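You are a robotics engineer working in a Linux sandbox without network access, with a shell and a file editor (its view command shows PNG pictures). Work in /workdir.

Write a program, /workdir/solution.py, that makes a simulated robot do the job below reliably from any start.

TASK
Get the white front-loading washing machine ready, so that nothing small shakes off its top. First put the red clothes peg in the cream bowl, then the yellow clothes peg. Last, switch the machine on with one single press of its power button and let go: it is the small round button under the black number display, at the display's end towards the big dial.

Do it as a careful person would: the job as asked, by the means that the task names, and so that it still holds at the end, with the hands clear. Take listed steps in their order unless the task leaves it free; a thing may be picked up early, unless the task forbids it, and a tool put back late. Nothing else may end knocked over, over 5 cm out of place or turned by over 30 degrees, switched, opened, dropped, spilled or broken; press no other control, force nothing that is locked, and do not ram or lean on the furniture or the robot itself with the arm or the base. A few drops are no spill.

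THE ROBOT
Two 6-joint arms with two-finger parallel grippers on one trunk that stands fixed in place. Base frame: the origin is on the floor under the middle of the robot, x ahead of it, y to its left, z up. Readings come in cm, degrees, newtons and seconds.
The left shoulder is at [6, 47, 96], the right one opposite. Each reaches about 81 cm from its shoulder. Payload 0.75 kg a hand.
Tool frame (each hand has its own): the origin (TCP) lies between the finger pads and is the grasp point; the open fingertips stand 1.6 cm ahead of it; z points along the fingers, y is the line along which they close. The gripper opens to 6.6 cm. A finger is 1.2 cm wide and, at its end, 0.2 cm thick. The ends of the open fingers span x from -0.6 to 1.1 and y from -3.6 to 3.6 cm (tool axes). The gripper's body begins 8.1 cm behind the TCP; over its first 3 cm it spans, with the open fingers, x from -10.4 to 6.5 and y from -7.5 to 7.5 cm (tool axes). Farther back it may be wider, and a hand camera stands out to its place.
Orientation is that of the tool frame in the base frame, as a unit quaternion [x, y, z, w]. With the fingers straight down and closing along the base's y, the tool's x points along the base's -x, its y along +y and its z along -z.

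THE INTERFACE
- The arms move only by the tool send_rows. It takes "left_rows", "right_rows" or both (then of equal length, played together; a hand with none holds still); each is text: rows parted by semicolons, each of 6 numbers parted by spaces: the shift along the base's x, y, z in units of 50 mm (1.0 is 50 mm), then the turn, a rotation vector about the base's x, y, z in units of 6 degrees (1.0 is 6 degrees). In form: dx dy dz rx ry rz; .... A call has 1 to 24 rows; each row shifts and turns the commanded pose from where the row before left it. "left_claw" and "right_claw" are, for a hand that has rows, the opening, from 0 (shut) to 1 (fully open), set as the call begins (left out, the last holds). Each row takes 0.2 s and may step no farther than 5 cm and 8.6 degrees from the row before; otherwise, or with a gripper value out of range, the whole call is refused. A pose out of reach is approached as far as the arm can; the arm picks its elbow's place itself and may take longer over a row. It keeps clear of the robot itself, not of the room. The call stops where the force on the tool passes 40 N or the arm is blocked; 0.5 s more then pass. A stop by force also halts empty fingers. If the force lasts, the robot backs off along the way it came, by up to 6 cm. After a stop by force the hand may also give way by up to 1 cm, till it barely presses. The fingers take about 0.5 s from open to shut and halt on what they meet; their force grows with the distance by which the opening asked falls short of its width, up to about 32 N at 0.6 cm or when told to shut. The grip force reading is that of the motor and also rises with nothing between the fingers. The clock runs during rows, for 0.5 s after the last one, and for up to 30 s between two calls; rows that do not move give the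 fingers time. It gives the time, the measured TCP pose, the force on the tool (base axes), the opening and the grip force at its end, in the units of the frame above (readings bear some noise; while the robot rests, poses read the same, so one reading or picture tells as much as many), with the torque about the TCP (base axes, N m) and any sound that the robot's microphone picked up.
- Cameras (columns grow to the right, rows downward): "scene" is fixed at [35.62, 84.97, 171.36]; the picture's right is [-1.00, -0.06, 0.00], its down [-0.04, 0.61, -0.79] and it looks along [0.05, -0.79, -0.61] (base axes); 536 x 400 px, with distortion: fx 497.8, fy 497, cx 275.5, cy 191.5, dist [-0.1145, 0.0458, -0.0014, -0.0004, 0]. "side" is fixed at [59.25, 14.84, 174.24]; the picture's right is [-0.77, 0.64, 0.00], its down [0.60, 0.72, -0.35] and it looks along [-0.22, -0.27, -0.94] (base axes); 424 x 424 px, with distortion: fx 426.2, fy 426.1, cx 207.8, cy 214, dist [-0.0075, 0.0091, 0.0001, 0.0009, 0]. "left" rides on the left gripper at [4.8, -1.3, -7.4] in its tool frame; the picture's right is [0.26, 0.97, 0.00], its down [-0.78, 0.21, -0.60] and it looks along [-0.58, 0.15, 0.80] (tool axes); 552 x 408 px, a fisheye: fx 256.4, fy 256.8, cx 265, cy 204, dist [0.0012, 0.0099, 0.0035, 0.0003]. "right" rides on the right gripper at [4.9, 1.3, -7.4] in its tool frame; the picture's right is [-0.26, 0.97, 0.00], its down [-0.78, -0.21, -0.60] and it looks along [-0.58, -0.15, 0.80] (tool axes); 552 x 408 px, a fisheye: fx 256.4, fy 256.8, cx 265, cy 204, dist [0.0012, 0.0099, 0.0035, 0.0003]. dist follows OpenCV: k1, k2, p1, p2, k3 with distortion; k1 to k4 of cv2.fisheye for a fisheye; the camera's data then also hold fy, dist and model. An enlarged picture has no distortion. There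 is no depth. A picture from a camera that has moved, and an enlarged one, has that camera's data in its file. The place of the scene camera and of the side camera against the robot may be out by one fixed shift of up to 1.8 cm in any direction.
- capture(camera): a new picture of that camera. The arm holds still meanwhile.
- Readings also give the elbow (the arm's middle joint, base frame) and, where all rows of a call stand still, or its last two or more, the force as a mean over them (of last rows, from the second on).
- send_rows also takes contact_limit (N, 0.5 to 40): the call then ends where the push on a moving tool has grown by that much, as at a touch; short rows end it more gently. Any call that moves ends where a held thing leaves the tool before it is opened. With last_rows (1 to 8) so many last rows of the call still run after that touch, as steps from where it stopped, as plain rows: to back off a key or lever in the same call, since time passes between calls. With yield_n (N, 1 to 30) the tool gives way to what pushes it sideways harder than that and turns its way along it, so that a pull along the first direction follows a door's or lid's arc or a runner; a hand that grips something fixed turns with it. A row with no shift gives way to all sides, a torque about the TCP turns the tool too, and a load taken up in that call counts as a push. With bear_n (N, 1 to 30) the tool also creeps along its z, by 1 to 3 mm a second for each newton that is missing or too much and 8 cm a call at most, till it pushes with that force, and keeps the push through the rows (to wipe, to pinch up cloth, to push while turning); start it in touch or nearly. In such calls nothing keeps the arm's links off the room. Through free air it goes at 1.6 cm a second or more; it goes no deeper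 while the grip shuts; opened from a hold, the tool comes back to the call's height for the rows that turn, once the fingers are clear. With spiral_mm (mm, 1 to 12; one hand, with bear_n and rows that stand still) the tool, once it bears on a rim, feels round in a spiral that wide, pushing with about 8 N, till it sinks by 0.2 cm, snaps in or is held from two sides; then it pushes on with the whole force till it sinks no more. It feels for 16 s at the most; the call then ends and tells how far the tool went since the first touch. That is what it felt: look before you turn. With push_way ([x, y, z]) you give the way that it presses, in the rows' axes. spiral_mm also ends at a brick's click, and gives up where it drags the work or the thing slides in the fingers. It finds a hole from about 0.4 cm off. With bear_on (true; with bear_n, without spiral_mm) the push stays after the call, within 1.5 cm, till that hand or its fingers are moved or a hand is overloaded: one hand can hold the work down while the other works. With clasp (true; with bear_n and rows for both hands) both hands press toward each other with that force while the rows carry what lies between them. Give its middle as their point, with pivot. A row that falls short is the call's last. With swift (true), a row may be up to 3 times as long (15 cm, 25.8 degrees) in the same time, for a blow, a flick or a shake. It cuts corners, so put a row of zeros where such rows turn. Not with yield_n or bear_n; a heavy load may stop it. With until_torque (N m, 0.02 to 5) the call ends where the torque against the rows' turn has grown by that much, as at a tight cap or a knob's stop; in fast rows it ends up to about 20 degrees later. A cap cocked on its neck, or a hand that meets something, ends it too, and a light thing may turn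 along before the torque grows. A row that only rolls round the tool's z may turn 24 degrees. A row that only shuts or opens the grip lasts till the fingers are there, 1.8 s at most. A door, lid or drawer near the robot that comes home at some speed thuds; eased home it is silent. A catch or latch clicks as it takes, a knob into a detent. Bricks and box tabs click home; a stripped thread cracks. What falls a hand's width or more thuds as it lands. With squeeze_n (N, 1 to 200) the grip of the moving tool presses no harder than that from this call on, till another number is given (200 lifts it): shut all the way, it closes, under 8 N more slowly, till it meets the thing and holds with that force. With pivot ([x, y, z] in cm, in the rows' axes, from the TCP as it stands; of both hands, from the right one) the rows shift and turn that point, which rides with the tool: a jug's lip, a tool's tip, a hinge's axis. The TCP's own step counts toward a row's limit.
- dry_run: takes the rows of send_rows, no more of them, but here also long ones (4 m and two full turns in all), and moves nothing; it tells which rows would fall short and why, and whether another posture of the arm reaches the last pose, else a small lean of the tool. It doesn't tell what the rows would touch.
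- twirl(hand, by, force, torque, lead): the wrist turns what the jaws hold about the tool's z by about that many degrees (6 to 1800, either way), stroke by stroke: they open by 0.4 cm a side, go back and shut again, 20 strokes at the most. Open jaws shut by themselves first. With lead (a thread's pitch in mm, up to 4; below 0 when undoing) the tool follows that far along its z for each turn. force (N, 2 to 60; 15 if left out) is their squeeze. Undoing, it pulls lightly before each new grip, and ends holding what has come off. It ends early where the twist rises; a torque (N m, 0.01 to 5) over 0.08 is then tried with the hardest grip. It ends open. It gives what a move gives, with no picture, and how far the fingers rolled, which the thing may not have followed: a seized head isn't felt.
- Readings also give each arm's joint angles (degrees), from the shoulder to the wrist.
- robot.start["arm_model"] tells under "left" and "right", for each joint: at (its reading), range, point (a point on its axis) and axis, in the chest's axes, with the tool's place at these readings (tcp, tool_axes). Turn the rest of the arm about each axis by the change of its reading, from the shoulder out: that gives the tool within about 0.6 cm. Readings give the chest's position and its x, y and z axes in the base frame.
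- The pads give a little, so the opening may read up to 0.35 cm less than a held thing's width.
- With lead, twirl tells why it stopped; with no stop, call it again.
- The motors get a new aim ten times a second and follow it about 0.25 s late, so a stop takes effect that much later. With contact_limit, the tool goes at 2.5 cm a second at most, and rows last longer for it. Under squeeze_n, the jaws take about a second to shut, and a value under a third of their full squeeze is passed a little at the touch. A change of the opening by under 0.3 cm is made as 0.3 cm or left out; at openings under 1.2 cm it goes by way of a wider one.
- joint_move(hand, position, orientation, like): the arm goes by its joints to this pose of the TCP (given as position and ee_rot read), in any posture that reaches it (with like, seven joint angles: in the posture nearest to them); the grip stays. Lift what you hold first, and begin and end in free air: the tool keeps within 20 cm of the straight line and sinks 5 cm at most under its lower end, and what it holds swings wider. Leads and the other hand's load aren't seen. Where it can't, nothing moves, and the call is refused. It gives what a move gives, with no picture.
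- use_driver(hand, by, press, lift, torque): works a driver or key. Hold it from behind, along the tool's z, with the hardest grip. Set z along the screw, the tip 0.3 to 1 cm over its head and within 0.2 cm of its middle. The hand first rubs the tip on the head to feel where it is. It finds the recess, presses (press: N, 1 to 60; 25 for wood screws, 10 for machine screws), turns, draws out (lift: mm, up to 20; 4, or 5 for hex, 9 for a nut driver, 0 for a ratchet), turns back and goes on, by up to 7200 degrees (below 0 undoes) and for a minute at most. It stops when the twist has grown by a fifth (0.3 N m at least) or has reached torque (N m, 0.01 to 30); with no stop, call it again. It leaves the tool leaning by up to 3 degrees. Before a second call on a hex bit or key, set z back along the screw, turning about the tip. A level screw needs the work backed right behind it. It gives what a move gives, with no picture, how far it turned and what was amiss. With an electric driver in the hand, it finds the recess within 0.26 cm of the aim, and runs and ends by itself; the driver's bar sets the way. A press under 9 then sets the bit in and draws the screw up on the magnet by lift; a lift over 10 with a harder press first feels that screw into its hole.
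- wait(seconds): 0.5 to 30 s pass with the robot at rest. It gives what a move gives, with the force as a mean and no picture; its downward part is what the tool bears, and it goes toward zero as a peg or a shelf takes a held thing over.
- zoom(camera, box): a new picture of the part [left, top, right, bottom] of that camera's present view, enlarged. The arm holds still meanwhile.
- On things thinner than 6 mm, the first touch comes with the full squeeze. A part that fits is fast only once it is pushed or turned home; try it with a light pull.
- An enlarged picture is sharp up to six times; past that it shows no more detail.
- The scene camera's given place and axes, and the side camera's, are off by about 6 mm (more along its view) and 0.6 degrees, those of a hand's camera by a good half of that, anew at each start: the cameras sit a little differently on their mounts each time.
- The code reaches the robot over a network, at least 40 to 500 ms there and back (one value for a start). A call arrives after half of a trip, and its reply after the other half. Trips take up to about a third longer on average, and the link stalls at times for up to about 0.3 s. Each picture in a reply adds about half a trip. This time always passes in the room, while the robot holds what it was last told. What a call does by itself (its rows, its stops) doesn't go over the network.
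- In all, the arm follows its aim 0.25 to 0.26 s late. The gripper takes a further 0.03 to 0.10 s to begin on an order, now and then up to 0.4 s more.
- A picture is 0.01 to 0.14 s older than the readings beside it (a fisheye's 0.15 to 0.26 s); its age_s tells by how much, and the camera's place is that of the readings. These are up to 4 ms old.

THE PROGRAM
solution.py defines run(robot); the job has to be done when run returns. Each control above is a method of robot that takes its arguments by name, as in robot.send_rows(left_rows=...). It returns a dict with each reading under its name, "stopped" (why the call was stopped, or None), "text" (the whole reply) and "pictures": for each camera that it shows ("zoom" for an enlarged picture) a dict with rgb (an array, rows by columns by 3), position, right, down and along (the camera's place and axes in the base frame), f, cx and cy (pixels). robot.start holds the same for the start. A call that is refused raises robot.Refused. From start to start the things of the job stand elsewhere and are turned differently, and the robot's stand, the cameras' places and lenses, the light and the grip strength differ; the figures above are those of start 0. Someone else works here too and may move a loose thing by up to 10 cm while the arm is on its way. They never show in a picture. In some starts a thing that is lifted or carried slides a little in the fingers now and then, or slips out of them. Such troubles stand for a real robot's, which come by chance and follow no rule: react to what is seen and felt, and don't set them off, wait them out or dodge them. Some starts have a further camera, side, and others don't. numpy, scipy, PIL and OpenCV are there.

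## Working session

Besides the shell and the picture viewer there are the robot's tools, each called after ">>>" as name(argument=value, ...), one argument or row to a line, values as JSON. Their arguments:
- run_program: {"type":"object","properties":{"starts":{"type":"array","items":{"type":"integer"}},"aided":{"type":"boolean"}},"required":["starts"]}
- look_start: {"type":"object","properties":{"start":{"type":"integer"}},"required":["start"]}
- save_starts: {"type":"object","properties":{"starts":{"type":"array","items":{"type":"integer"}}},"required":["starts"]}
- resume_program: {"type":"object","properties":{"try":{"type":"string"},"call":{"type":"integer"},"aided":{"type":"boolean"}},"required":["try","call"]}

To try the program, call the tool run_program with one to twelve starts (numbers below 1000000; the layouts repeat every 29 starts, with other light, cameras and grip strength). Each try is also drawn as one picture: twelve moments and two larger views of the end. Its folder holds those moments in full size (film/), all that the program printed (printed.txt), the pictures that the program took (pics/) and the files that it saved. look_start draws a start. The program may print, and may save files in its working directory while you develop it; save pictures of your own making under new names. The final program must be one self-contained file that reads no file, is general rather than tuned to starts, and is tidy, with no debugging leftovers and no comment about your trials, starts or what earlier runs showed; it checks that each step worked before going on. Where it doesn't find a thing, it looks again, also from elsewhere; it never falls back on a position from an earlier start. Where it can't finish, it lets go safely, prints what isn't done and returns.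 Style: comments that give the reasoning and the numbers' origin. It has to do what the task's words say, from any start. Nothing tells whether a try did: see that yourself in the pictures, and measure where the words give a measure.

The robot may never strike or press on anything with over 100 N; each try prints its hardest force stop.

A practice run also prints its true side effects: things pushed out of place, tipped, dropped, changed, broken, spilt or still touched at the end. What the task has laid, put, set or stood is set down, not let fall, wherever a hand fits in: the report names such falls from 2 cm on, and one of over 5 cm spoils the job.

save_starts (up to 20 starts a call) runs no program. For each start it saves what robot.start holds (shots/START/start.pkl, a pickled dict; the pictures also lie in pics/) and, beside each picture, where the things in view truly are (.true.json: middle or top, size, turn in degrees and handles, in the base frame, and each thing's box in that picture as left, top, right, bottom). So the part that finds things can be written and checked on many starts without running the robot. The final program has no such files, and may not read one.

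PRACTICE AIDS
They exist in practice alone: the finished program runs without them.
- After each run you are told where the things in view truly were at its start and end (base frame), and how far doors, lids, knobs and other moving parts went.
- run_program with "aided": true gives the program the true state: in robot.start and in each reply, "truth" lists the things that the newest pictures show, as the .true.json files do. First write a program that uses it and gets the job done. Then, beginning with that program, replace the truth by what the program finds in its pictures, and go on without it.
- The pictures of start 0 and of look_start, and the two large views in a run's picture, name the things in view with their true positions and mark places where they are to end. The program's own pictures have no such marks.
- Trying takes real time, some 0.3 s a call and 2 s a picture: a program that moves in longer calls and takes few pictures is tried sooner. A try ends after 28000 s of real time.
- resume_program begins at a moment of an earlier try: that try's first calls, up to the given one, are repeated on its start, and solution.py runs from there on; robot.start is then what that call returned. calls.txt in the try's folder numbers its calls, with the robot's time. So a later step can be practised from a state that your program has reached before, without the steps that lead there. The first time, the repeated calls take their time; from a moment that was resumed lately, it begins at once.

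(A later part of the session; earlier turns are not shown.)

```bash
cd /workdir && sed -n 1,520p solution.py
```

```text
"""Put the red, then the yellow clothes peg into the bowl, and switch the washing machine on.

The right arm handles the pegs and the left one presses the button. The readings of these
light arms are centimetres off, so each arm calibrates itself on what its hand camera sees,
and every last move is aimed from a close look. Units are cm, degrees and newtons.
"""
from contextlib import suppress
from copy import copy
from functools import lru_cache
from itertools import product
from typing import NamedTuple

import cv2
import numpy as np
from scipy import ndimage
from scipy.optimize import least_squares
from scipy.spatial import cKDTree
from scipy.spatial.distance import pdist
from scipy.spatial.transform import Rotation

UP = np.array([0.0, 0.0, 1.0])
NOTHING = np.empty((0, 3))

# The arm, from its model: shoulder to elbow, elbow to wrist, wrist to TCP.
UPPER_ARM, FOREARM, HAND = 30.58, 30.0, 20.0
SHOULDERS = {"left": np.array([6.0, 47.0, 96.0]), "right": np.array([6.0, -47.0, 96.0])}
# How far the wrist is sent from the shoulder. With the elbow nearly straight, the joints'
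# friction reads as 35 N at the first of these and as the 40 N that stop a move at the second.
EASY_REACH, FULL_REACH = 57.5, 59.0
# A straight wrist no longer follows the rows. This bend allows for the joints' offsets.
LEAST_BEND = 13.0
JOINT_DOUBT = np.array([1.0, 1.0, 1.0, 3.0, 3.0, 3.0])  # how far off each joint's zero may be

# The gripper in its tool frame, measured in pictures of it.
FULL_GAP = 6.6
EMPTY_GAP = 0.35  # half of a peg's thinnest part
# A finger's outline: x, z, and how far its inner and outer face lie beyond the gap.
FINGER = [(3.05, -7.0, 0.4, 2.4), (3.05, -4.2, 0.4, 2.4), (0.89, 1.6, 0.0, 0.1),
          (-0.1, 1.6, 0.0, 0.1), (-3.0, -5.0, 0.5, 2.3), (-3.0, -7.0, 0.5, 2.3)]
# The fingertip's edges that the hand camera sees: x, y beyond the gap, z.
TIP_OUTLINE = np.array([(1.35, 1.32, -1.0), (0.89, -0.02, 1.6),
                        (-0.1, -0.03, 1.6), (-0.99, 0.2, -1.0)])
TIP = np.array([0.4, 0.0, 1.6])  # middle of the fingertips
PINCH = np.array([0.6, 0.0, 0.9])  # middle of the part that holds a thing 1 cm high
# The rest of the right hand: outlines in x and z, each with the y from and to which it reaches.
HAND_PARTS = [([(-2.6, -7), (3.2, -7), (3.2, -9.7), (-2.6, -9.7)], (-7.5, 7.5)),  # the fingers' rail
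              ([(4.7, -7.7), (5.75, -6.85), (6.6, -7.9), (5, -9)], (-0.3, 2.9)),  # the camera
              ([(-10.4, -9.5), (-2.6, -9.5), (-2.6, -13), (-10.4, -13)], (-2.5, 2.5)),  # a bracket
              ([(-3.5, -9.7), (3.5, -9.7), (3.5, -22), (-3.5, -22)], (-3.5, 3.5))]  # the wrist

# The machine and the things on it.
TOP = 85.0  # height of the machine's top
COLOURS = ("red", "yellow")  # of the pegs, in the order asked for
# A peg lies flat as a wedge: 7.2 long, 1.0 high, 0.7 wide at its mouth (+x), 1.8 at its tail.
PEG = np.array([(x, side * half, z) for x, half in ((3.6, 0.35), (-3.6, 0.9))
                for side in (-1, 1) for z in (-0.5, 0.5)])
PEG_TAPER = (1.8 - 0.7) / 7.2
PEG_ENDS = np.array([(3.6, 0.0, 0.0), (-3.6, 0.0, 0.0)])
PEG_LEVEL = TOP + 0.5
BOWL_PROFILE = np.array([(4.0, 0.0), (5.5, 1.3), (6.5, 3.5), (7.25, 6.25)])  # outer radius, height
BOWL_INSIDE = np.array([(3.7, 0.45), (5.1, 1.6), (6.1, 3.6), (6.85, 6.25)])
BOWL_RADIUS, BOWL_HEIGHT = BOWL_PROFILE[-1]
RIM_LEVEL = TOP + BOWL_HEIGHT
CARTON_HEIGHT = 25.0
# The wall cupboard over the machine: its underside, and the heading of its front, which
# passes 17 cm or more to the right of the right shoulder.
CUPBOARD_LEVEL, CUPBOARD_HEADING, CUPBOARD_ASIDE = 121.0, 45.0, 17.0
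# The panel's frame has its origin at the foot of the power button, x into the machine,
# y towards the dial and z up. The display's corners in it:
DISPLAY = np.array([(0, 2.55, 2.0), (0, 2.55, 5.2), (0, -12.45, 5.2), (0, -12.45, 2.0)])
BUTTON_LEVEL = 76.0


class Trouble(Exception):
    """A step did not work."""


# ---------------------------------------------------------------- geometry

def unit(vector):
    return vector / np.linalg.norm(vector, axis=-1, keepdims=True)


def turn(rotation_vector):
    """Matrix of a rotation vector given in degrees."""
    return cv2.Rodrigues(np.radians(np.asarray(rotation_vector, float)))[0]


def level(heading):
    """Level unit vector(s) at a heading in degrees."""
    angle = np.radians(heading)
    return np.stack([np.cos(angle), np.sin(angle), np.zeros_like(angle)], axis=-1)


def heading_of(vector):
    return np.degrees(np.arctan2(vector[1], vector[0]))


def flat(vector):
    return vector * [1, 1, 0]


def apart(one, other):
    """Level distance between two places."""
    return np.linalg.norm(flat(one - other))


def wrap(angle, period=360):
    return (angle + period / 2) % period - period / 2


def tool_axes(heading, tilt, lean=0):
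    """Fingers down, then tilted forward towards the heading and leant sideways.
    The hand camera is on the near side and looks along the heading."""
    down = np.diag([-1.0, 1.0, -1.0])
    return turn([0, 0, heading]) @ turn([lean, 0, 0]) @ turn([0, -tilt, 0]) @ down


def trace(corners, spacing):
    """Points along a line of corners, about `spacing` apart."""
    corners = np.asarray(corners, float)
    return np.vstack([np.linspace(a, b, 2 + int(np.linalg.norm(b - a) / spacing))
                      for a, b in zip(corners, corners[1:])])


def grid(spans, step):
    """All shifts within the spans (one for each of x, y, z), `step` apart."""
    ticks = [step * np.arange(-round(span / step), round(span / step) + 1) for span in spans]
    return np.stack(np.meshgrid(*ticks, indexing="ij"), axis=-1).reshape(-1, 3)


def finger_points(gap, side, spacing=0.6):
    """Points on the edges of one finger (side is -1 or 1), in the tool frame."""
    inner = [(x, side * (gap / 2 + y), z) for x, z, y, _ in FINGER]
    outer = [(x, side * (gap / 2 + y), z) for x, z, _, y in FINGER]
    return np.vstack([trace(inner, spacing), trace(outer, spacing)])


def part_points(outline, reach):
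    """Points on the edges of one of HAND_PARTS."""
    faces = [trace([(x, y, z) for x, z in outline + outline[:1]], 1.2) for y in reach]
    return np.vstack(faces + [trace([(x, y, z) for y in reach], 1.2) for x, z in outline])


HAND_BODY = np.vstack([part_points(*part) for part in HAND_PARTS])


@lru_cache
def hand_points(gap):
    return np.vstack([HAND_BODY, finger_points(gap, -1), finger_points(gap, 1)])


class Pose(NamedTuple):
    """A frame: its origin and, as columns, its axes."""
    position: np.ndarray
    axes: np.ndarray

    def place(self, points):
        """From this frame into the base frame."""
        return self.position + points @ self.axes.T

    def local(self, points):
        """From the base frame into this frame."""
        return (points - self.position) @ self.axes

    def carry(self, other):
        return Pose(self.place(other.position), self.axes @ other.axes)

    def shifted(self, shift):
        return Pose(self.position + shift, self.axes)


def tip_at(place, axes, tip=TIP):
    """The tool's pose that has this point of the fingertips at the place."""
    return Pose(place - axes @ tip, axes)


def hand_heading(pose):
    """The heading that the hand faces: square to the line along which its fingers close."""
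    return heading_of(pose.axes[:, 1]) - 90


def turn_between(start, end):
    """Rotation vector in degrees that takes the axes `start` to `end`."""
    return Rotation.from_matrix(end @ start.T).as_rotvec(degrees=True)


class View:
    """A picture with its lens and the place of its camera."""

    def __init__(self, picture):
        self.rgb = picture["rgb"]
        axes = np.column_stack([picture["right"], picture["down"], picture["along"]])
        self.camera = Pose(np.array(picture["position"], float),
                           Rotation.from_matrix(axes).as_matrix())
        self.focal = np.array([picture["f"], picture.get("fy", picture["f"])])
        self.centre = np.array([picture["cx"], picture["cy"]])
        self.fisheye = picture.get("model") == "fisheye"
        self.dist = np.array(picture.get("dist", np.zeros(5)), float)
        self.clear = np.ones(self.rgb.shape[:2], np.uint8)  # 0 where the world is hidden
        if self.fisheye:  # its corners are black
            rows, columns = np.indices(self.clear.shape)
            self.clear[np.hypot(columns - self.centre[0], rows - self.centre[1]) > 262] = 0

    def _stretch(self, radius):
        """The lens's radial distortion; its tangential part stays under a pixel."""
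        terms = self.dist if self.fisheye else self.dist[[0, 1, 4]]
        return 1 + sum(k * radius ** (2 * n + 2) for n, k in enumerate(terms))

    def project(self, points):
        local = self.camera.local(points)
        aside = np.linalg.norm(local[..., :2], axis=-1, keepdims=True) + 1e-9
        angle = np.minimum(np.arctan2(aside, local[..., 2:]), 1.45)
        radius = angle if self.fisheye else np.tan(angle)
        stretch = self._stretch(np.minimum(radius, 1.5))
        return local[..., :2] / aside * radius * stretch * self.focal + self.centre

    def rays(self, pixels):
        """Unit rays through pixels, in the base frame."""
        plane = (np.asarray(pixels, float) - self.centre) / self.focal
        seen = np.linalg.norm(plane, axis=-1, keepdims=True) + 1e-9
        radius = seen
        for _ in range(6):
            radius = seen / self._stretch(radius)
        angle = radius if self.fisheye else np.arctan(radius)
        local = np.concatenate([plane / seen * np.sin(angle), np.cos(angle)], axis=-1)
        return local @ self.camera.axes.T

    def on_level(self, pixels, height):
        """Where the pixels' rays meet a level; far away if they point above it."""
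        rays, eye = self.rays(pixels), self.camera.position
        return eye + rays * (height - eye[2]) / np.minimum(rays[..., 2:], -0.02)

    def sample(self, image, pixels):
        """Values of a one-channel image at pixels; NaN outside it or where it is hidden."""
        image = np.where(self.clear > 0, image, np.nan).astype(np.float32)
        return ndimage.map_coordinates(image, [pixels[..., 1], pixels[..., 0]], order=1, cval=np.nan)

    def grey(self, blur=0.8):
        return cv2.GaussianBlur(self.rgb.astype(np.float32).mean(axis=2), (0, 0), blur)


def image_normals(pixels):
    """Unit normals of an outline given as a row of pixels (next to last axis)."""
    tangent = np.gradient(pixels, axis=-2)
    return unit(tangent[..., ::-1] * [1, -1] + 1e-9)


def step_across(view, image, edges, shifts, width):
    """For each shift of the edges (rows of points), by how much the image is brighter on
    their left, as the picture shows them, than on their right, summed along them."""
    pixels = view.project(edges + shifts[:, None, None])
    left = width * image_normals(pixels)
    return np.nansum(view.sample(image, pixels + left) - view.sample(image, pixels - left), axis=(1, 2))


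def sides_of(corners, count=12):
    """Rows of points along the sides from corner to corner, short of the corners."""
    return np.array([np.linspace(a, b, count + 2)[1:-1] for a, b in zip(corners, corners[1:])])


def align_dark(view, edges):
    """The shift, up to 1.2 cm each way, that lays the edges round a black thing on their right."""
    shift = np.zeros(3)
    pixels_per_cm = view.focal[0] / np.linalg.norm(edges.mean(axis=(0, 1)) - view.camera.position)
    for span, step in ((1.2, 0.24), (0.3, 0.1), (0.12, 0.04)):
        width = max(1.5, 0.9 * step * pixels_per_cm)
        brightness = view.grey(blur=width / 2)
        shifts = shift + grid([span] * 3, step)
        shift = shifts[np.argmax(step_across(view, np.minimum(brightness, 200), edges, shifts, width))]
    return shift


# ---------------------------------------------------------------- the arm

def camera_shift(view, tool, gap):
    """How far the hand camera sits from its given place (tool axes), by its view of the fingers."""
    corners = TIP_OUTLINE + [0, gap / 2, 0]
    edges = np.vstack([sides_of(corners[::-1]), sides_of(corners * [1, -1, 1])])
    return -align_dark(view, tool.place(edges)) @ tool.axes


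class Arm:
    """One arm with its hand camera. Its poses are true ones, as far as it is calibrated."""

    def __init__(self, robot, side):
        self.robot, self.side, self.shoulder = robot, side, SHOULDERS[side]
        self.offsets = np.zeros(6)  # true joint angles less those read
        self.sightings, self.touches = [], []  # what the offsets are fitted to
        self.held = NOTHING  # points of what the fingers hold, in the tool frame
        self.clicks = self.thuds = 0  # how many were heard
        self.astray = False  # whether rows fell short, which leaves the command unsure
        self._read(robot.start)
        self.command = self.reading
        self.mount = camera_shift(View(robot.start["pictures"][side]), self.reading, self.gap)

    def _read(self, reply):
        axes = Rotation.from_quat(reply[f"{self.side}_ee_rot"]).as_matrix()
        self.reading = Pose(np.array(reply[f"{self.side}_position"], float), axes)
        self.gap = reply[f"{self.side}_finger_gap"]
        self.clicks += "click" in str(reply.get("heard"))
        self.thuds += "thud" in str(reply.get("heard"))
        self.reply = reply

    def wrist(self, pose):
        return pose.position - HAND * pose.axes[..., 2]

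    def elbow(self, pose):
        """The elbow is up, in the upright plane through the shoulder and the wrist."""
        along = unit(self.wrist(pose) - self.shoulder)
        span = min(self.stretch(pose), UPPER_ARM + FOREARM - 0.05)
        ahead = (span ** 2 + UPPER_ARM ** 2 - FOREARM ** 2) / (2 * span)
        above = np.sqrt(UPPER_ARM ** 2 - ahead ** 2)
        return self.shoulder + ahead * along + above * unit(UP - along[2] * along)

    def stretch(self, pose):
        return np.linalg.norm(self.wrist(pose) - self.shoulder)

    def wrist_bend(self, pose):
        """How far the fingers point below or beside the forearm. Bent straight upwards counts
        as not bent, since the forearm can't roll over far enough to pass that way."""
        forearm = unit(self.wrist(pose) - self.elbow(pose))
        across = unit(np.cross(UP, forearm))
        aside, below = np.array([across, np.cross(across, forearm)]) @ pose.axes[:, 2]
        return np.degrees(np.hypot(aside, max(below, 0)))

    def joints(self, pose):
        """Axis and a point on it for each joint, with the tool at the pose."""
        elbow, wrist = self.elbow(pose), self.wrist(pose)
        across = unit(np.cross(UP, wrist - self.shoulder))
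        forearm, fingers = unit(wrist - elbow), pose.axes[:, 2]
        return [(UP, self.shoulder), (across, self.shoulder), (across, elbow),
                (forearm, wrist), (unit(np.cross(forearm, fingers)), wrist), (fingers, wrist)]

    def correction(self, joints, offsets):
        """The rigid move from where the hand is read to where it is."""
        move = Pose(np.zeros(3), np.eye(3))
        for (axis, point), angle in zip(joints, offsets):
            matrix = turn(axis * angle)
            move = move.carry(Pose(point - matrix @ point, matrix))
        return move

    def true_pose(self, reading):
        return self.correction(self.joints(reading), self.offsets).carry(reading)

    @property
    def pose(self):
        return self.true_pose(self.reading)

    def command_for(self, pose):
        """The reading at which the hand truly has this pose."""
        command = pose
        for _ in range(3):
            result = self.true_pose(command)
            command = Pose(command.position + pose.position - result.position,
                           turn(turn_between(result.axes, pose.axes)) @ command.axes)
        return command

    def within_reach(self, pose, reach=EASY_REACH):
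        """The pose, drawn back level towards the shoulder if the wrist is beyond this reach."""
        span = self.wrist(pose) - self.shoulder
        excess = np.linalg.norm(flat(span)) - np.sqrt(reach ** 2 - span[2] ** 2)
        return pose.shifted(-max(excess, 0) * unit(flat(span)))

    def swung(self, pose, rotation_vector):
        """The pose, turned about the shoulder."""
        return Pose(self.shoulder, turn(rotation_vector)).carry(pose.shifted(-self.shoulder))

    def outline(self, pose, gap):
        """Points on the hand and on what it holds."""
        return pose.place(np.vstack([hand_points(gap), self.held]))

    def lowest(self, pose):
        return self.outline(pose, self.gap)[:, 2].min()

    def sag(self, pose):
        """How far friction and weight leave the hand below its command while the shoulder lifts
        the arm: 2.3 cm at 52 cm from the shoulder, and 4 cm at 72."""
        return 0.085 * max(apart(pose.position, self.shoulder) - 25, 10)

    def path(self, start, end, shares):
        """Poses between two. The hand swings round the shoulder as the arm's first joint does,
        and it turns by way of facing outwards, since the wrist can't follow round the back."""
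        def taken_apart(pose):
            azimuth = heading_of(pose.position - self.shoulder)
            heading = azimuth + wrap(hand_heading(pose) - azimuth)
            place = turn([0, 0, -azimuth]) @ (pose.position - self.shoulder)
            return np.r_[azimuth, heading, place], turn([0, 0, -heading]) @ pose.axes

        (first, axes), (last, last_axes) = taken_apart(start), taken_apart(end)
        tipping, poses = turn_between(axes, last_axes), []
        for share in shares:
            azimuth, heading, *place = first + share * (last - first)
            poses.append(Pose(self.shoulder + turn([0, 0, azimuth]) @ place,
                              turn([0, 0, heading]) @ turn(share * tipping) @ axes))
        return poses

    def course(self, stops):
        """Where the hand will be, every 2 cm or 12 degrees, when it is sent through these poses.
        The sag builds up while the elbow rises, as it also does when the hand draws back."""
        last, sag = self.true_pose(self.command), self.command.position[2] - self.reading.position[2]
        for stop in stops:
            count = 2 + int(np.linalg.norm(stop.position - last.position) / 2
                            + np.linalg.norm(turn_between(last.axes, stop.axes)) / 12)
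            for pose in self.path(last, stop, np.arange(1, count + 1) / count):
                rise = 2.5 * (self.elbow(pose) - self.elbow(last)) + 0.5 * (pose.position - last.position)
                last, sag = pose, np.clip(sag + rise[2], 0.8, self.sag(pose))
                yield pose.shifted(-sag * UP)

    def _rows(self, poses):
        """The argument that leads from the present command through these commanded poses."""
        rows = [np.r_[(b.position - a.position) / 5, turn_between(a.axes, b.axes) / 6]
                for a, b in zip([self.command, *poses], poses)]
        return {f"{self.side}_rows": ";".join(" ".join(f"{value:.5f}" for value in row) for row in rows)}

    def can_reach(self, pose):
        return "fall short" not in self.robot.dry_run(**self._rows([self.command_for(pose)]))["text"]

    def _send(self, poses, gap=None, **options):
        """Play commanded poses as rows."""
        if gap is not None:
            options[f"{self.side}_claw"] = gap / FULL_GAP
        for first in range(0, len(poses), 24):
            batch = poses[first:first + 24]
            self._read(self.robot.send_rows(**self._rows(batch), **options))
            short = "out of reach" in self.reply["text"]
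            self.astray |= short
            if short or self.reply["stopped"]:
                self.command = self.reading  # either drops the old command
                raise Trouble(f"the {self.side} arm was stopped ({self.reply['stopped'] or 'out of reach'})")
            self.command = batch[-1]

    def _glide(self, commands, step, gap=None):
        """Start and stop gently at each command, at most `step` cm and twice as many degrees a row."""
        poses = [self.command]
        for command in commands:
            command = self.within_reach(command, UPPER_ARM + FOREARM - 0.15)
            probe = self.path(poses[-1], command, np.linspace(0, 1, 9))
            length = 8 * max(max(np.linalg.norm(b.position - a.position),
                                 np.linalg.norm(turn_between(a.axes, b.axes)) / 2)
                             for a, b in zip(probe, probe[1:]))
            count = 1 + int(np.pi / 2 * length / step)
            shares = (1 - np.cos(np.pi * np.arange(1, count + 1) / count)) / 2
            # A last row stands still, since the arm and its pictures are a quarter of a second late.
            poses += self.path(poses[-1], command, np.r_[shares, 1])
        self._send(poses[1:], gap)

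    def move(self, *poses, step=3.0, gap=None):
        """Go through the poses. Friction leaves the hand a little short of each, and sagging."""
        self._glide([self.command_for(pose) for pose in poses], step, gap)

    def start_afresh(self, pose):
        """Go to the pose by the joints. That sets the command anew, and frees a wrist that has
        got straight or rolled over."""
        self.command, self.astray = self.command_for(self.within_reach(pose)), False
        self._read(self.robot.joint_move(
            hand=self.side, position=self.command.position.tolist(),
            orientation=Rotation.from_matrix(self.command.axes).as_quat().tolist(),
            like=[*self.reply[f"{self.side}_joint angles"][:4], 0, 45, 0]))

    def rise_to(self, height):
        """Swing up about the shoulder until the hand and its load are about this high, and draw
        back if the arm is stretched. Friction reads highest when the shoulder lifts while a nearly
        straight elbow bends. So the elbow first straightens a little, and then bends in one row."""
        lack = max(height - self.lowest(self.pose), 0)
        stretched = self.stretch(self.command) > EASY_REACH + 0.6
        if lack > 1 or stretched:
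            slack = max(self.sag(self.pose) + self.reading.position[2] - self.command.position[2], 0)
            angle = np.degrees((lack + slack) / apart(self.pose.position, self.shoulder))
            raised = self.swung(self.command, -angle * self.joints(self.command)[1][0])
            self._glide([raised.shifted(0.4 * unit(self.wrist(raised) - self.shoulder))], 1.5)
        if stretched:
            self._send([self.within_reach(self.command, EASY_REACH - 1.5)] * 2)

    def advance(self, shift, step=1.0):
        """Shift the command. Tells how the fingertips moved."""
        before = self.pose.place(TIP)
        self._glide([self.command.shifted(shift)], step)
        return self.pose.place(TIP) - before

    def approach(self, pose, run_up, within=0.15, gap=None):
        """Come exactly onto the line of a straight run-up to the pose, and along it to its end.

        Where friction leaves a joint depends on the way it came, so small corrections go
        astray. But the same run-up gives the same miss, which the next one can allow for,
        and further steps in its direction are followed truly. Going a little too far is let
        pass, since taking it back would put slack into the joints."""
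        command, way = self.command_for(pose), unit(run_up)
        for _ in range(4):
            self._glide([command.shifted(-run_up), command], 1.5, gap)
            miss = pose.place(TIP) - self.pose.place(TIP)
            miss -= np.clip(miss @ way, -0.7, 0) * way
            if np.linalg.norm(miss) < within:
                break
            command = command.shifted(miss)
        if np.linalg.norm(miss) > 0.8 or np.linalg.norm(turn_between(self.pose.axes, pose.axes)) > 12:
            raise Trouble(f"the {self.side} arm does not get to its aim")

    def set_gap(self, gap, **options):
        self._send([self.command] * 5, gap, **options)

    def look(self):
        return self._view(self.robot.capture(camera=self.side)["pictures"][self.side])

    def zoom(self, view, spot, radius):
        """An enlarged picture of so many cm round a spot of the present view."""
        size = np.array(view.rgb.shape[1::-1])
        half = view.focal[0] * np.arctan2(radius, np.linalg.norm(spot - view.camera.position))
        middle = np.clip(view.project(spot), 0, size)
        box = np.r_[np.maximum(middle - half, 0), np.minimum(middle + half, size)].astype(int)
        return self._view(self.robot.zoom(camera=self.side, box=box.tolist())["pictures"]["zoom"])

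    def _view(self, picture):
        view = View(picture)
        view.joints = self.joints(self.reading)
        view.read_camera = view.camera.shifted(self.reading.axes @ self.mount)
        view.camera = self.camera_of(view, self.offsets)
        for part in (finger_points(self.gap, -1), finger_points(self.gap, 1), self.held):
            points = self.pose.place(part)
            ahead = points[view.camera.local(points)[:, 2] > 1.5]
```

```bash
cd /workdir && sed -n 520,1010p solution.py
```

```text
            ahead = points[view.camera.local(points)[:, 2] > 1.5]
            if len(ahead):
                hull = cv2.convexHull(view.project(ahead).astype(np.int32))
                cv2.fillConvexPoly(view.clear, hull, 0)
        return view

    def camera_of(self, view, offsets):
        return self.correction(view.joints, offsets).carry(view.read_camera)

    def note_sighting(self, name, view, seen, marks):
        """Keep the rays to points of a thing. `marks` has their true heights and distances."""
        self.sightings.append((name, view, unit(view.camera.local(seen)), marks))

    def note_touch(self, point):
        """Keep that this point of the tool is now on the machine's top."""
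        self.touches.append((self.joints(self.reading), self.reading.place(point)))

    def _misfits(self, offsets):
        misfits, known = [], {}
        for name, view, rays, marks in self.sightings:
            camera = self.camera_of(view, offsets)
            rays = rays @ camera.axes.T
            steepness = np.maximum(-rays[:, 2], 0.1)
            ranges = (camera.position[2] - marks[:, 2]) / steepness
            points = camera.position + rays * ranges[:, None]
            # 0.2 cm of backlash and a pixel or two, which count for more in a slanting view.
            doubt = np.mean((0.2 + 0.005 * ranges) / steepness)
            misfits.append((pdist(points) - pdist(marks)) / (0.5 * doubt))
            middle, heading = points.mean(axis=0), heading_of(points[0] - points[-1])
            earlier = known.setdefault(name, [])
            for old_middle, old_heading, old_doubt in earlier:
                shift = np.r_[(middle - old_middle)[:2], wrap(heading - old_heading, 180) / 8]
                misfits.append(shift / np.hypot(doubt, old_doubt) / len(earlier) ** 0.25)
            earlier.append((middle, heading, doubt))
        for joints, point in self.touches:
            misfits.append([(self.correction(joints, offsets).place(point)[2] - TOP) / 0.15])
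        return np.concatenate(misfits + [0.3 * offsets / JOINT_DOUBT] * 11)

    def calibrate(self, *views):
        """Fit the joints' offsets so that each thing has its size and stays in its place from
        view to view. A thing that someone has moved gives outliers, which the loss ignores.
        The priors are split up, so that the loss leaves them whole."""
        for scale in (3.0, 1.0):
            self.offsets = least_squares(self._misfits, self.offsets, loss="cauchy", f_scale=scale,
                                         ftol=1e-4, max_nfev=20).x
        for view in views:
            view.camera = self.camera_of(view, self.offsets)


# ---------------------------------------------------------------- finding things

def patches(view, mask, least_area):
    """The convex outlines, in pixels, of those patches of a mask that are seen whole."""
    hidden = cv2.erode(view.clear, np.ones((9, 9)), borderValue=0) == 0
    count, labels, stats, _ = cv2.connectedComponentsWithStats(mask.astype(np.uint8) & view.clear)
    cut = set(labels[hidden])
    for label in range(1, count):
        if stats[label, cv2.CC_STAT_AREA] >= least_area and label not in cut:
            yield cv2.convexHull(cv2.findNonZero((labels == label).astype(np.uint8)))[:, 0].astype(float)


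def fit_shape(view, outline, corners, guess, eaten):
    """The pose near the guess in which a convex shape has this outline, and the misfit in cm.
    Outlines are compared by how far they reach in sixteen directions. The guess's height and
    uprightness count only a little, since the camera's own may be wrong. `eaten` is how
    many pixels blur and glare take off the outline."""
    rays = view.rays(outline)
    frame = np.linalg.svd(rays, full_matrices=False)[2]  # line of sight, length, breadth
    frame *= np.sign(frame[0] @ rays[0])

    def flatten(vectors):
        local = vectors @ frame.T
        return local[:, 1:] / local[:, :1]

    def posed(change):
        return Pose(guess.position + change[:3], turn(change[3:]) @ guess.axes)

    def misfits(change):
        points = posed(change).place(corners) - view.camera.position
        beyond = (flatten(points) @ directions).max(axis=0) - reaches
        return np.r_[beyond * distance, change[2:5] * [0.04, 0.03, 0.03]]

    circle = level(np.arange(0, 360, 22.5))[:, :2]
    directions = unit(circle / (np.ptp(flatten(rays), axis=0) + 1e-6)).T
    reaches = (flatten(rays) @ directions).max(axis=0) + eaten / view.focal[0]
    distance = np.linalg.norm(guess.position - view.camera.position)
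    fit = least_squares(misfits, np.zeros(6), method="lm", x_scale=[1, 1, 1, 8, 8, 8], ftol=1e-3)
    return posed(fit.x), np.sqrt(np.mean(fit.fun ** 2))


def long_way(points):
    """Heading of the direction in which points on a level spread most."""
    return heading_of(np.linalg.svd(points - points.mean(axis=0), full_matrices=False)[2][0])


def colourfulness(view, colour):
    """For each pixel, how strongly it has the colour, whatever its brightness."""
    red, green, blue = np.moveaxis(cv2.GaussianBlur(view.rgb.astype(np.float32), (0, 0), 0.6), 2, 0)
    lead = {"red": red - np.maximum(green, blue) - np.maximum(green - blue, 0),
            "yellow": (np.minimum(red, green) - blue) * (green > 0.45 * red) * (red > 0.9 * green),
            "green": green - np.maximum(red, blue)}[colour]
    return lead / (np.maximum(np.maximum(red, green), blue) + 35)


def on_machine(points):
    """Whether points lie in the part of the room where the machine's top can be."""
    away = flat(points - SHOULDERS["right"])
    radius, azimuth = np.linalg.norm(away, axis=-1), np.degrees(np.arctan2(away[..., 1], away[..., 0]))
    return (radius > 25) & (radius < 92) & (azimuth > 0) & (azimuth < 65)


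def shows_peg(view, strength, peg):
    """Whether a good part of a peg in this pose is in full colour. A peg's strength is 0.42 or
    more even in glare, that of the bowl under a warm lamp about 0.3."""
    pixels = view.project(peg.place(grid([3.2, 0.4, 0], 0.2)))
    return np.mean(view.sample(strength, pixels) > 0.35) > 0.3


def find_peg(view, colour):
    """The pose of the peg of this colour, if it is seen whole on the machine's top.
    Lamps tint the cream bowl and glare bleaches the pegs, so several thresholds are tried
    and the patch that has a peg's shape best is taken."""
    strength, best, least = colourfulness(view, colour), None, 0.22
    for threshold in (0.25, 0.33, 0.41):
        mask = cv2.morphologyEx(np.uint8(strength > threshold), cv2.MORPH_CLOSE, np.ones((5, 5)))
        for outline in patches(view, mask, 40):
            points = view.on_level(outline, PEG_LEVEL)
            centre = (points.max(axis=0) + points.min(axis=0)) / 2
            if not (on_machine(centre) and 4.5 < pdist(points).max() < 14):
                continue
            for about, roll in product((0, 180), (0, 90)):  # one that has fallen may lie on its back
                guess = Pose(centre, turn([0, 0, long_way(points) + about]) @ turn([roll, 0, 0]))
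                peg, misfit = fit_shape(view, outline, PEG, guess, eaten=1.5)
                misfit += 0.05 * bool(roll)
                looks_down = view.rays(outline)[:, 2].max() < -0.2
                if misfit < least and looks_down and shows_peg(view, strength, peg):
                    best, least = peg, misfit
    return best


def bowl_scores(view, centres, width):
    """How well a bowl at each place explains the picture: 1 if all along its outline
    it is creamier (more green than blue) than what lies `width` cm outside."""
    circle = level(np.arange(0, 360, 10))
    body = np.vstack([radius * circle + height * UP for radius, height in BOWL_PROFILE])
    pixels = view.project(centres[:, None] + body)
    outward = unit(circle[:, :2] / np.ptp(pixels, axis=1, keepdims=True))
    farthest = np.argmax(pixels @ outward.transpose(0, 2, 1), axis=1)
    outline = np.take_along_axis(pixels, farthest[..., None], axis=1)
    widths = width * view.focal[0] / np.linalg.norm(centres - view.camera.position, axis=1)
    step = outward * np.clip(widths, 1.5, 25)[:, None, None]
    red, green, blue = np.moveaxis(view.rgb.astype(np.float32), 2, 0)
    cream = np.maximum(np.minimum(red, green) - blue, 0) / np.percentile(green, 90)
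    cream = cv2.GaussianBlur(cream, (0, 0), np.clip(np.median(widths) / 3, 0.8, 4))
    gain = view.sample(cream, outline - step) - view.sample(cream, outline + step)
    return np.nansum(np.tanh(gain / 0.07), axis=1) / len(circle)


def find_bowl(view, near, span):
    """The middle of the bowl's foot within `span` of a place, and its score."""
    centre = flat(near) + TOP * UP
    for span, step, width in ((span, 1.2, 1.0), (1.6, 0.4, 0.5), (0.45, 0.15, 0.25)):
        centres = centre + grid([span, span, 0], step)
        scores = bowl_scores(view, centres, width) * on_machine(centres)
        centre = centres[np.argmax(scores)]
    return centre, scores.max()


def find_carton(view):
    """Points of the top that the green powder carton stands on or hides, a centimetre apart."""
    mask = cv2.morphologyEx(np.uint8(colourfulness(view, "green") > 0.12) & view.clear,
                            cv2.MORPH_OPEN, np.ones((3, 3)))
    points = view.on_level(np.argwhere(mask)[:, ::-1], TOP)
    return np.unique(np.round(points[on_machine(points)]), axis=0)


def find_display(view):
    """The panel's frame, by the black display, or None."""
    grey = view.grey()
    surround = cv2.morphologyEx(grey, cv2.MORPH_CLOSE, np.ones((61, 61)))
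    middle, best, least = DISPLAY.mean(axis=0), None, 0.13
    for outline in patches(view, (grey < 0.5 * surround) & (surround > 70), 400):
        points = view.on_level(outline, BUTTON_LEVEL + middle[2])
        centre = (points.max(axis=0) + points.min(axis=0)) / 2
        if not 8 < pdist(points).max() < 30 or np.linalg.norm(centre - view.camera.position) > 60:
            continue
        sight = heading_of(centre - view.camera.position)
        axes = turn([0, 0, sight + wrap(long_way(points) + 90 - sight, 180)])
        panel, misfit = fit_shape(view, outline, DISPLAY, Pose(centre - axes @ middle, axes), eaten=0.7)
        if misfit < least and abs(panel.position[2] - BUTTON_LEVEL) < 5:
            best, least = panel, misfit
    return best


# ---------------------------------------------------------------- the machine's top

def around_right(radius, azimuth, height, tilt, veer=0):
    """A pose by its distance and azimuth from the right shoulder."""
    place = flat(SHOULDERS["right"]) + radius * level(azimuth) + height * UP
    return Pose(place, tool_axes(azimuth + veer, tilt))


def azimuth_of(place):
    return heading_of(place - SHOULDERS["right"])


# Looks over the top, from postures unlike enough to tell the joints' offsets apart. They are
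# high enough for a hand that is 3 cm off, and higher still only beside the cupboard.
SURVEY = [around_right(38, 45, 106, 15), around_right(44, 48, 101, 40, -35),
          around_right(45, 38, 103, 47, 0), around_right(44, 27, 99, 35, 25),
          around_right(47, 22, 99, 50, -5)]
FURTHER_SURVEY = [around_right(52, 28, 98, 25, -20), around_right(52, 42, 99, 35, 15),
                  around_right(60, 42, 100, 45, 0), around_right(60, 20, 99, 45, 0),
                  around_right(34, 36, 98, 20, -15)]


class Worktop:
    """What the right arm knows of the things on the machine, and how it gets about among them."""

    def __init__(self, arm):
        self.arm = arm
        self.bowl, self.in_bowl = None, []
        self.drawn = 0  # how far the hand has drawn the bowl to the right
        self.pegs = {}  # colour to pose, of those that are known to lie on the top
        self.moves = dict.fromkeys(COLOURS, 0)  # sightings are compared only between a peg's moves
        self.views, self.carton = [], None
        self.spots = []  # where pegs were taken: places that are surely on the machine
        self.barred = []  # the hand's axes of grasps that the arm could not get to
        self.laid = set()  # the pegs that were laid down to be taken in a better way
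        self.taken_with = None  # the hand's axes at the last grasp
        self.grip = None  # the fingers' gap with the held peg where the arm takes it to be

    def forget(self, colour):
        self.pegs.pop(colour, None)
        self.moves[colour] += 1

    def observe(self, colours=COLOURS):
        """Look, calibrate on the pegs, and bring the places up to date. Tells which were seen."""
        arm, view, seen = self.arm, self.arm.look(), {}
        for colour in colours:
            peg = None if colour in self.in_bowl else find_peg(view, colour)
            if peg is None or self.bowl is not None and apart(peg.position, self.bowl) < BOWL_PROFILE[0, 0]:
                continue
            close = arm.zoom(view, peg.position, 6.0)  # blur shortens a peg in the plain picture
            peg = find_peg(close, colour)
            if peg is not None:
                ends = close.project(peg.place(PEG_ENDS))
                middle = close.on_level(ends, PEG_LEVEL).mean(axis=0)
                known = self.pegs.get(colour)
                if self.bowl is not None and known is not None and apart(middle, known.position) > 3:
                    self.forget(colour)  # once the survey has calibrated the arm, so much is a move
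                arm.note_sighting((colour, self.moves[colour]), close, peg.place(PEG_ENDS),
                                  PEG_ENDS + PEG_LEVEL * UP)
                seen[colour] = close, ends
        self.views = self.views[-7:] + [view]
        arm.calibrate(*self.views, *(close for close, _ in seen.values()))
        for colour, (close, ends) in seen.items():
            mouth, tail = close.on_level(ends, PEG_LEVEL)
            self.pegs[colour] = Pose((mouth + tail) / 2, turn([0, 0, heading_of(mouth - tail)]))
        carton = np.vstack([find_carton(view) for view in self.views])
        self.carton = cKDTree(carton[:, :2]) if len(carton) else None
        if self.bowl is not None:
            self.follow_bowl(view)
        return seen

    def shows_in_place(self, colour):
        """Whether the last view has the peg's colour at its known place, though it may be partly hidden."""
        view = self.views[-1]
        return shows_peg(view, colourfulness(view, colour), self.pegs[colour])

    def follow_bowl(self, view):
        """Tells whether this view shows that someone has moved the bowl, and notes where to.
        A far find is left aside: it is out of the hand's way, and its distance is unsure."""
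        bowl, score = find_bowl(view, self.bowl, 11)
        moved = (score > 0.4 and apart(bowl, view.camera.position) < 28
                 and find_bowl(view, self.bowl, 1.2)[1] < 0.6 * score)
        if moved:
            self.bowl = bowl
        return moved

    def check_bowl(self):
        """A last look before the hand goes down to the bowl."""
        if self.follow_bowl(self.arm.look()):
            raise Trouble("the bowl has been moved")

    def guess_bowl(self, views):
        """The bowl's rough place, from whichever picture shows it best, the scene camera's too."""
        scene = View(self.arm.robot.capture(camera="scene")["pictures"]["scene"])
        middle = around_right(68, 30, TOP, 0).position
        finds = [find_bowl(view, middle, 28) for view in [scene, *views]]
        self.bowl = max(finds, key=lambda find: find[1])[0]

    def survey(self):
        for pose in SURVEY:
            (self.arm.move if self.bowl is None else self.travel)(pose, gap=FULL_GAP)
            self.observe()
        self.guess_bowl(self.views)
        self.sight_bowl()

    def search(self, colour):
        """Look from place after place for the peg. Tells whether it was found."""
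        for pose in SURVEY[::-1] + FURTHER_SURVEY:
            with suppress(Trouble):  # a place that the hand can't get to is left out
                self.travel(pose, FULL_GAP)
            if colour in self.observe():
                return True
        return False

    def before_bowl(self, distance, height=4.5):
        """A pose that looks into the bowl, with the fingertips and their load so high over its rim.
        It veers where that keeps the arm off the cupboard or the carton."""
        # The hand falls short of a far bowl, which the fingers then hide unless they point higher.
        tilt, poses = np.interp(apart(self.bowl, self.arm.shoulder), (73, 80), (42, 52)), []
        for veer in (0, -15, 15, -30, 30, -45):
            heading = azimuth_of(self.bowl) + veer
            pose = tip_at(self.bowl - distance * level(heading), tool_axes(heading, tilt))
            poses.append(self.arm.within_reach(self.over_rim(pose, height)))
        return max(poses, key=lambda pose: min(self.room_aloft(pose, FULL_GAP), 0.5))

    def over_rim(self, pose, height):
        return pose.shifted((RIM_LEVEL + height - self.arm.lowest(pose)) * UP)

    def above(self, pose):
        """Where the hand stops before it goes down to this pose. The arm is no more stretched there."""
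        return self.arm.within_reach(self.over_rim(pose, 2.5), max(self.arm.stretch(pose), EASY_REACH))

    def sight_bowl(self):
        """Measure the bowl from just in front of it, and go after it if it is elsewhere."""
        gap = None if len(self.arm.held) else FULL_GAP
        for azimuth in (22, 34, 18, 42, 28):
            self.travel(self.before_bowl(6), gap)
            bowl, score = find_bowl(self.arm.look(), self.bowl, 13)
            shift = apart(bowl, self.bowl)
            # A held peg hides much of the outline, so less will do right where the bowl was.
            if score < (0.15 if shift < 1.5 else 0.35):
                with suppress(Trouble):  # step back, but keep a held peg over the machine
                    self.travel(self.over_rim(around_right(52, azimuth, TOP, 40), 5), gap)
                self.guess_bowl([self.arm.look()])
                continue
            self.bowl = bowl
            if shift < 3:
                return
        raise Trouble("the bowl was not found")

    def shows_in_bowl(self, colour):
        """Look into the bowl for a patch of the colour that stands out from the bowl's own."""
        floor = grid([5, 5, 0], 0.2)
        floor = floor[np.linalg.norm(floor, axis=1) < 5] + 1.2 * UP
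        for look in ((3.5, 4.5), (6, 8)):  # from the second, the near wall hides less of the floor
            with suppress(Trouble):
                self.travel(self.before_bowl(*look), FULL_GAP)
            view = self.arm.look()
            if self.follow_bowl(view):
                self.sight_bowl()
                view = self.arm.look()
            strength = view.sample(colourfulness(view, colour), view.project(self.bowl + floor))
            strength = strength[np.isfinite(strength)]
            area = 0.2 ** 2 * np.sum(strength > max(np.median(strength) + 0.1, 0.33)) if len(strength) else 0
            if area > 1:  # a whole peg shows about 8 square cm, glare in the bowl under 0.5
                return True
        return False

    def carton_room(self, points):
        """How near the points come to the carton, whose place is known to about 1.2 cm."""
        low = points[points[:, 2] < TOP + CARTON_HEIGHT + 2, :2]
        return np.inf if self.carton is None else self.carton.query(low)[0].min(initial=np.inf) - 1.2

    def room_on_top(self, points, but):
        """How near the points come to the carton, the pegs (but one) or the bowl's outside,
        which overhangs its foot."""
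        heights = points[:, 2] - TOP
        wall = np.interp(heights, BOWL_PROFILE[:, 1], BOWL_PROFILE[:, 0])
        aside = np.linalg.norm(flat(points - self.bowl), axis=1) - wall
        rooms = [np.maximum(aside, heights - BOWL_HEIGHT).min(), self.carton_room(points)]
        return min(rooms + [(np.abs(peg.local(points)) - PEG.max(axis=0)).max(axis=1).min()
                            for colour, peg in self.pegs.items() if colour != but])

    def depth_in_bowl(self, points):
        """How far the points can sink into the bowl and stay 0.3 to 0.4 cm clear of it,
        and of a peg that lies in it."""
        radius = np.linalg.norm(flat(points - self.bowl), axis=-1)
        floor = np.maximum(np.interp(radius + 0.4, *BOWL_INSIDE.T), BOWL_INSIDE[0, 1] + len(self.in_bowl))
        return np.min(points[..., 2] - TOP - floor * (radius < BOWL_RADIUS + 0.4), axis=-1) - 0.3

    def cupboard_room(self, pose):
        """By how much the hand, the forearm (3.5 cm in radius) and the upper arm pass the cupboard.
        The upper arm is an L of 30 and 6 cm, whose short leg is 5.5 cm in radius."""
        def distance(points):
            before = CUPBOARD_ASIDE - (points - arm.shoulder) @ level(CUPBOARD_HEADING - 90)
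            return np.hypot(np.maximum(before, 0), np.maximum(CUPBOARD_LEVEL - points[:, 2], 0)).min()

        arm = self.arm
        elbow = arm.elbow(pose)
        across = unit(np.cross(UP, elbow - arm.shoulder))
        corner = arm.shoulder + 30 / UPPER_ARM * turn(-11.3 * across) @ (elbow - arm.shoulder)
        return min(distance(pose.place(HAND_BODY)), distance(np.linspace(elbow, arm.wrist(pose), 16)) - 3.5,
                   distance(np.linspace(corner, elbow, 4)) - 5.5)

    def room_aloft(self, pose, gap):
        """The room that a travelling hand has beyond its margins. It stays higher than the
        bowl's rim everywhere, since someone may have put the bowl anywhere. A lack of
        4 degrees in the wrist's bend counts as one of a centimetre."""
        points = self.arm.outline(pose, gap)
        return min(points[:, 2].min() - RIM_LEVEL - 0.8, self.carton_room(points) - 0.6,
                   self.cupboard_room(pose) - 2.0, (self.arm.wrist_bend(pose) - 0.7 * LEAST_BEND) / 4)

    def ways_to(self, pose):
        """The stops of ways to the pose, the plainest first."""
        arm = self.arm
        ends = [arm.true_pose(arm.command), pose]
        yield [pose]
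        for back, lift in product((0, 8, 16), (0, 2, 4, 6, -2)):  # rise, draw back, go across and down
            height = max(end.position[2] for end in ends) + lift
            over = [end.shifted((height - end.position[2]) * UP - back * level(azimuth_of(end.position)))
                    for end in ends]
            yield [arm.within_reach(stop, max(EASY_REACH, arm.stretch(end)))
                   for stop, end in zip(over, ends)] + [pose]
        for share, out in product((0.5, 0.25, 0.75), (5, 10)):  # bow outwards, which keeps the elbow low
            between = arm.path(*ends, [share])[0]
            yield [arm.within_reach(between.shifted(out * level(azimuth_of(between.position)))), pose]
        for azimuth in (30, 36, 42):  # swing out from under the cupboard, and change posture there
            yield [arm.swung(end, max(azimuth - azimuth_of(end.position), 0) * UP) for end in ends] + [pose]

    def free_way(self, pose, gap):
        """The stops of the plainest free way to the pose."""
        arm = self.arm
        gap, tried = max(gap or 0, arm.gap), []
        for stops in self.ways_to(pose):
            room = min(self.room_aloft(step, gap) for step in arm.course(stops))
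            if room >= 0:
                return stops
            tried.append((room, stops))
        # Where no way is roomy, the best will do if it uses up only part of the margins.
        most = max(room for room, _ in tried)
        if most < min(self.room_aloft(arm.pose, gap) - 1.0, -0.9):
            raise Trouble("there is no free way for the right hand")
        return next(stops for room, stops in tried if room > most - 0.15)

    def travel(self, pose, gap=None):
        """Go to the pose by a free way. Where the arm is so stretched that friction alone
        can stop it, it sets out again twice."""
        arm = self.arm
        for tries_left in (2, 1, 0):
            try:
                if arm.astray:
                    place = arm.pose.position
                    arm.start_afresh(self.over_rim(Pose(place, tool_axes(azimuth_of(place), 35)), 4))
                arm.rise_to(RIM_LEVEL + 2)
                return arm.move(*self.free_way(pose, gap), gap=gap)
            except Trouble:
                if not tries_left or arm.stretch(arm.reading) < EASY_REACH - 1:
                    raise


# ---------------------------------------------------------------- the pegs

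LOW_HOVER, HIGH_HOVER = 4.0, 8.5
RELEASE_GAP = 2.2  # lets the peg's tail through
SPOILING_FALL = 5.0
MOST_FALL = SPOILING_FALL - 1.3  # a peg's fall into the bowl is foreseen to within 1 cm


class Grasp(NamedTuple):
    """A way to take a peg, apart from where that lies."""
    along: float  # from the peg's middle towards its mouth
    twist: float  # the hand's heading less the peg's
    tilt: float
    lean: float
    gap: float
    way_out: np.ndarray  # the hand's shift for each cm of height; it comes in the same way

    def pose(self, peg):
        """With the fingertips on the top."""
        axes = tool_axes(heading_of(peg.axes[:, 0]) + self.twist, self.tilt, self.lean)
        pose = tip_at(peg.position + self.along * peg.axes[:, 0], axes, PINCH)
        return pose.shifted((TOP - pose.place(lowest_tip(axes, self.gap))[2]) * UP)

    def hover(self, peg, height):
        """Above the peg's middle, and so far back that it is in the picture, clear of the fingers."""
        pose = self._replace(along=0).pose(peg)
        back = 0.75 * flat(pose.axes[:, 2]) / pose.axes[2, 2]
        return pose.shifted(height * (UP + back) + LOW_HOVER * flat(self.way_out))


def lowest_tip(axes, gap):
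    corners = np.array([(x, side * gap / 2, TIP[2]) for x in (-0.1, 0.89) for side in (-1, 1)])
    return corners[np.argmin(corners @ axes[2])]


def ends_of(corners):
    """The middles of a peg's mouth and tail."""
```

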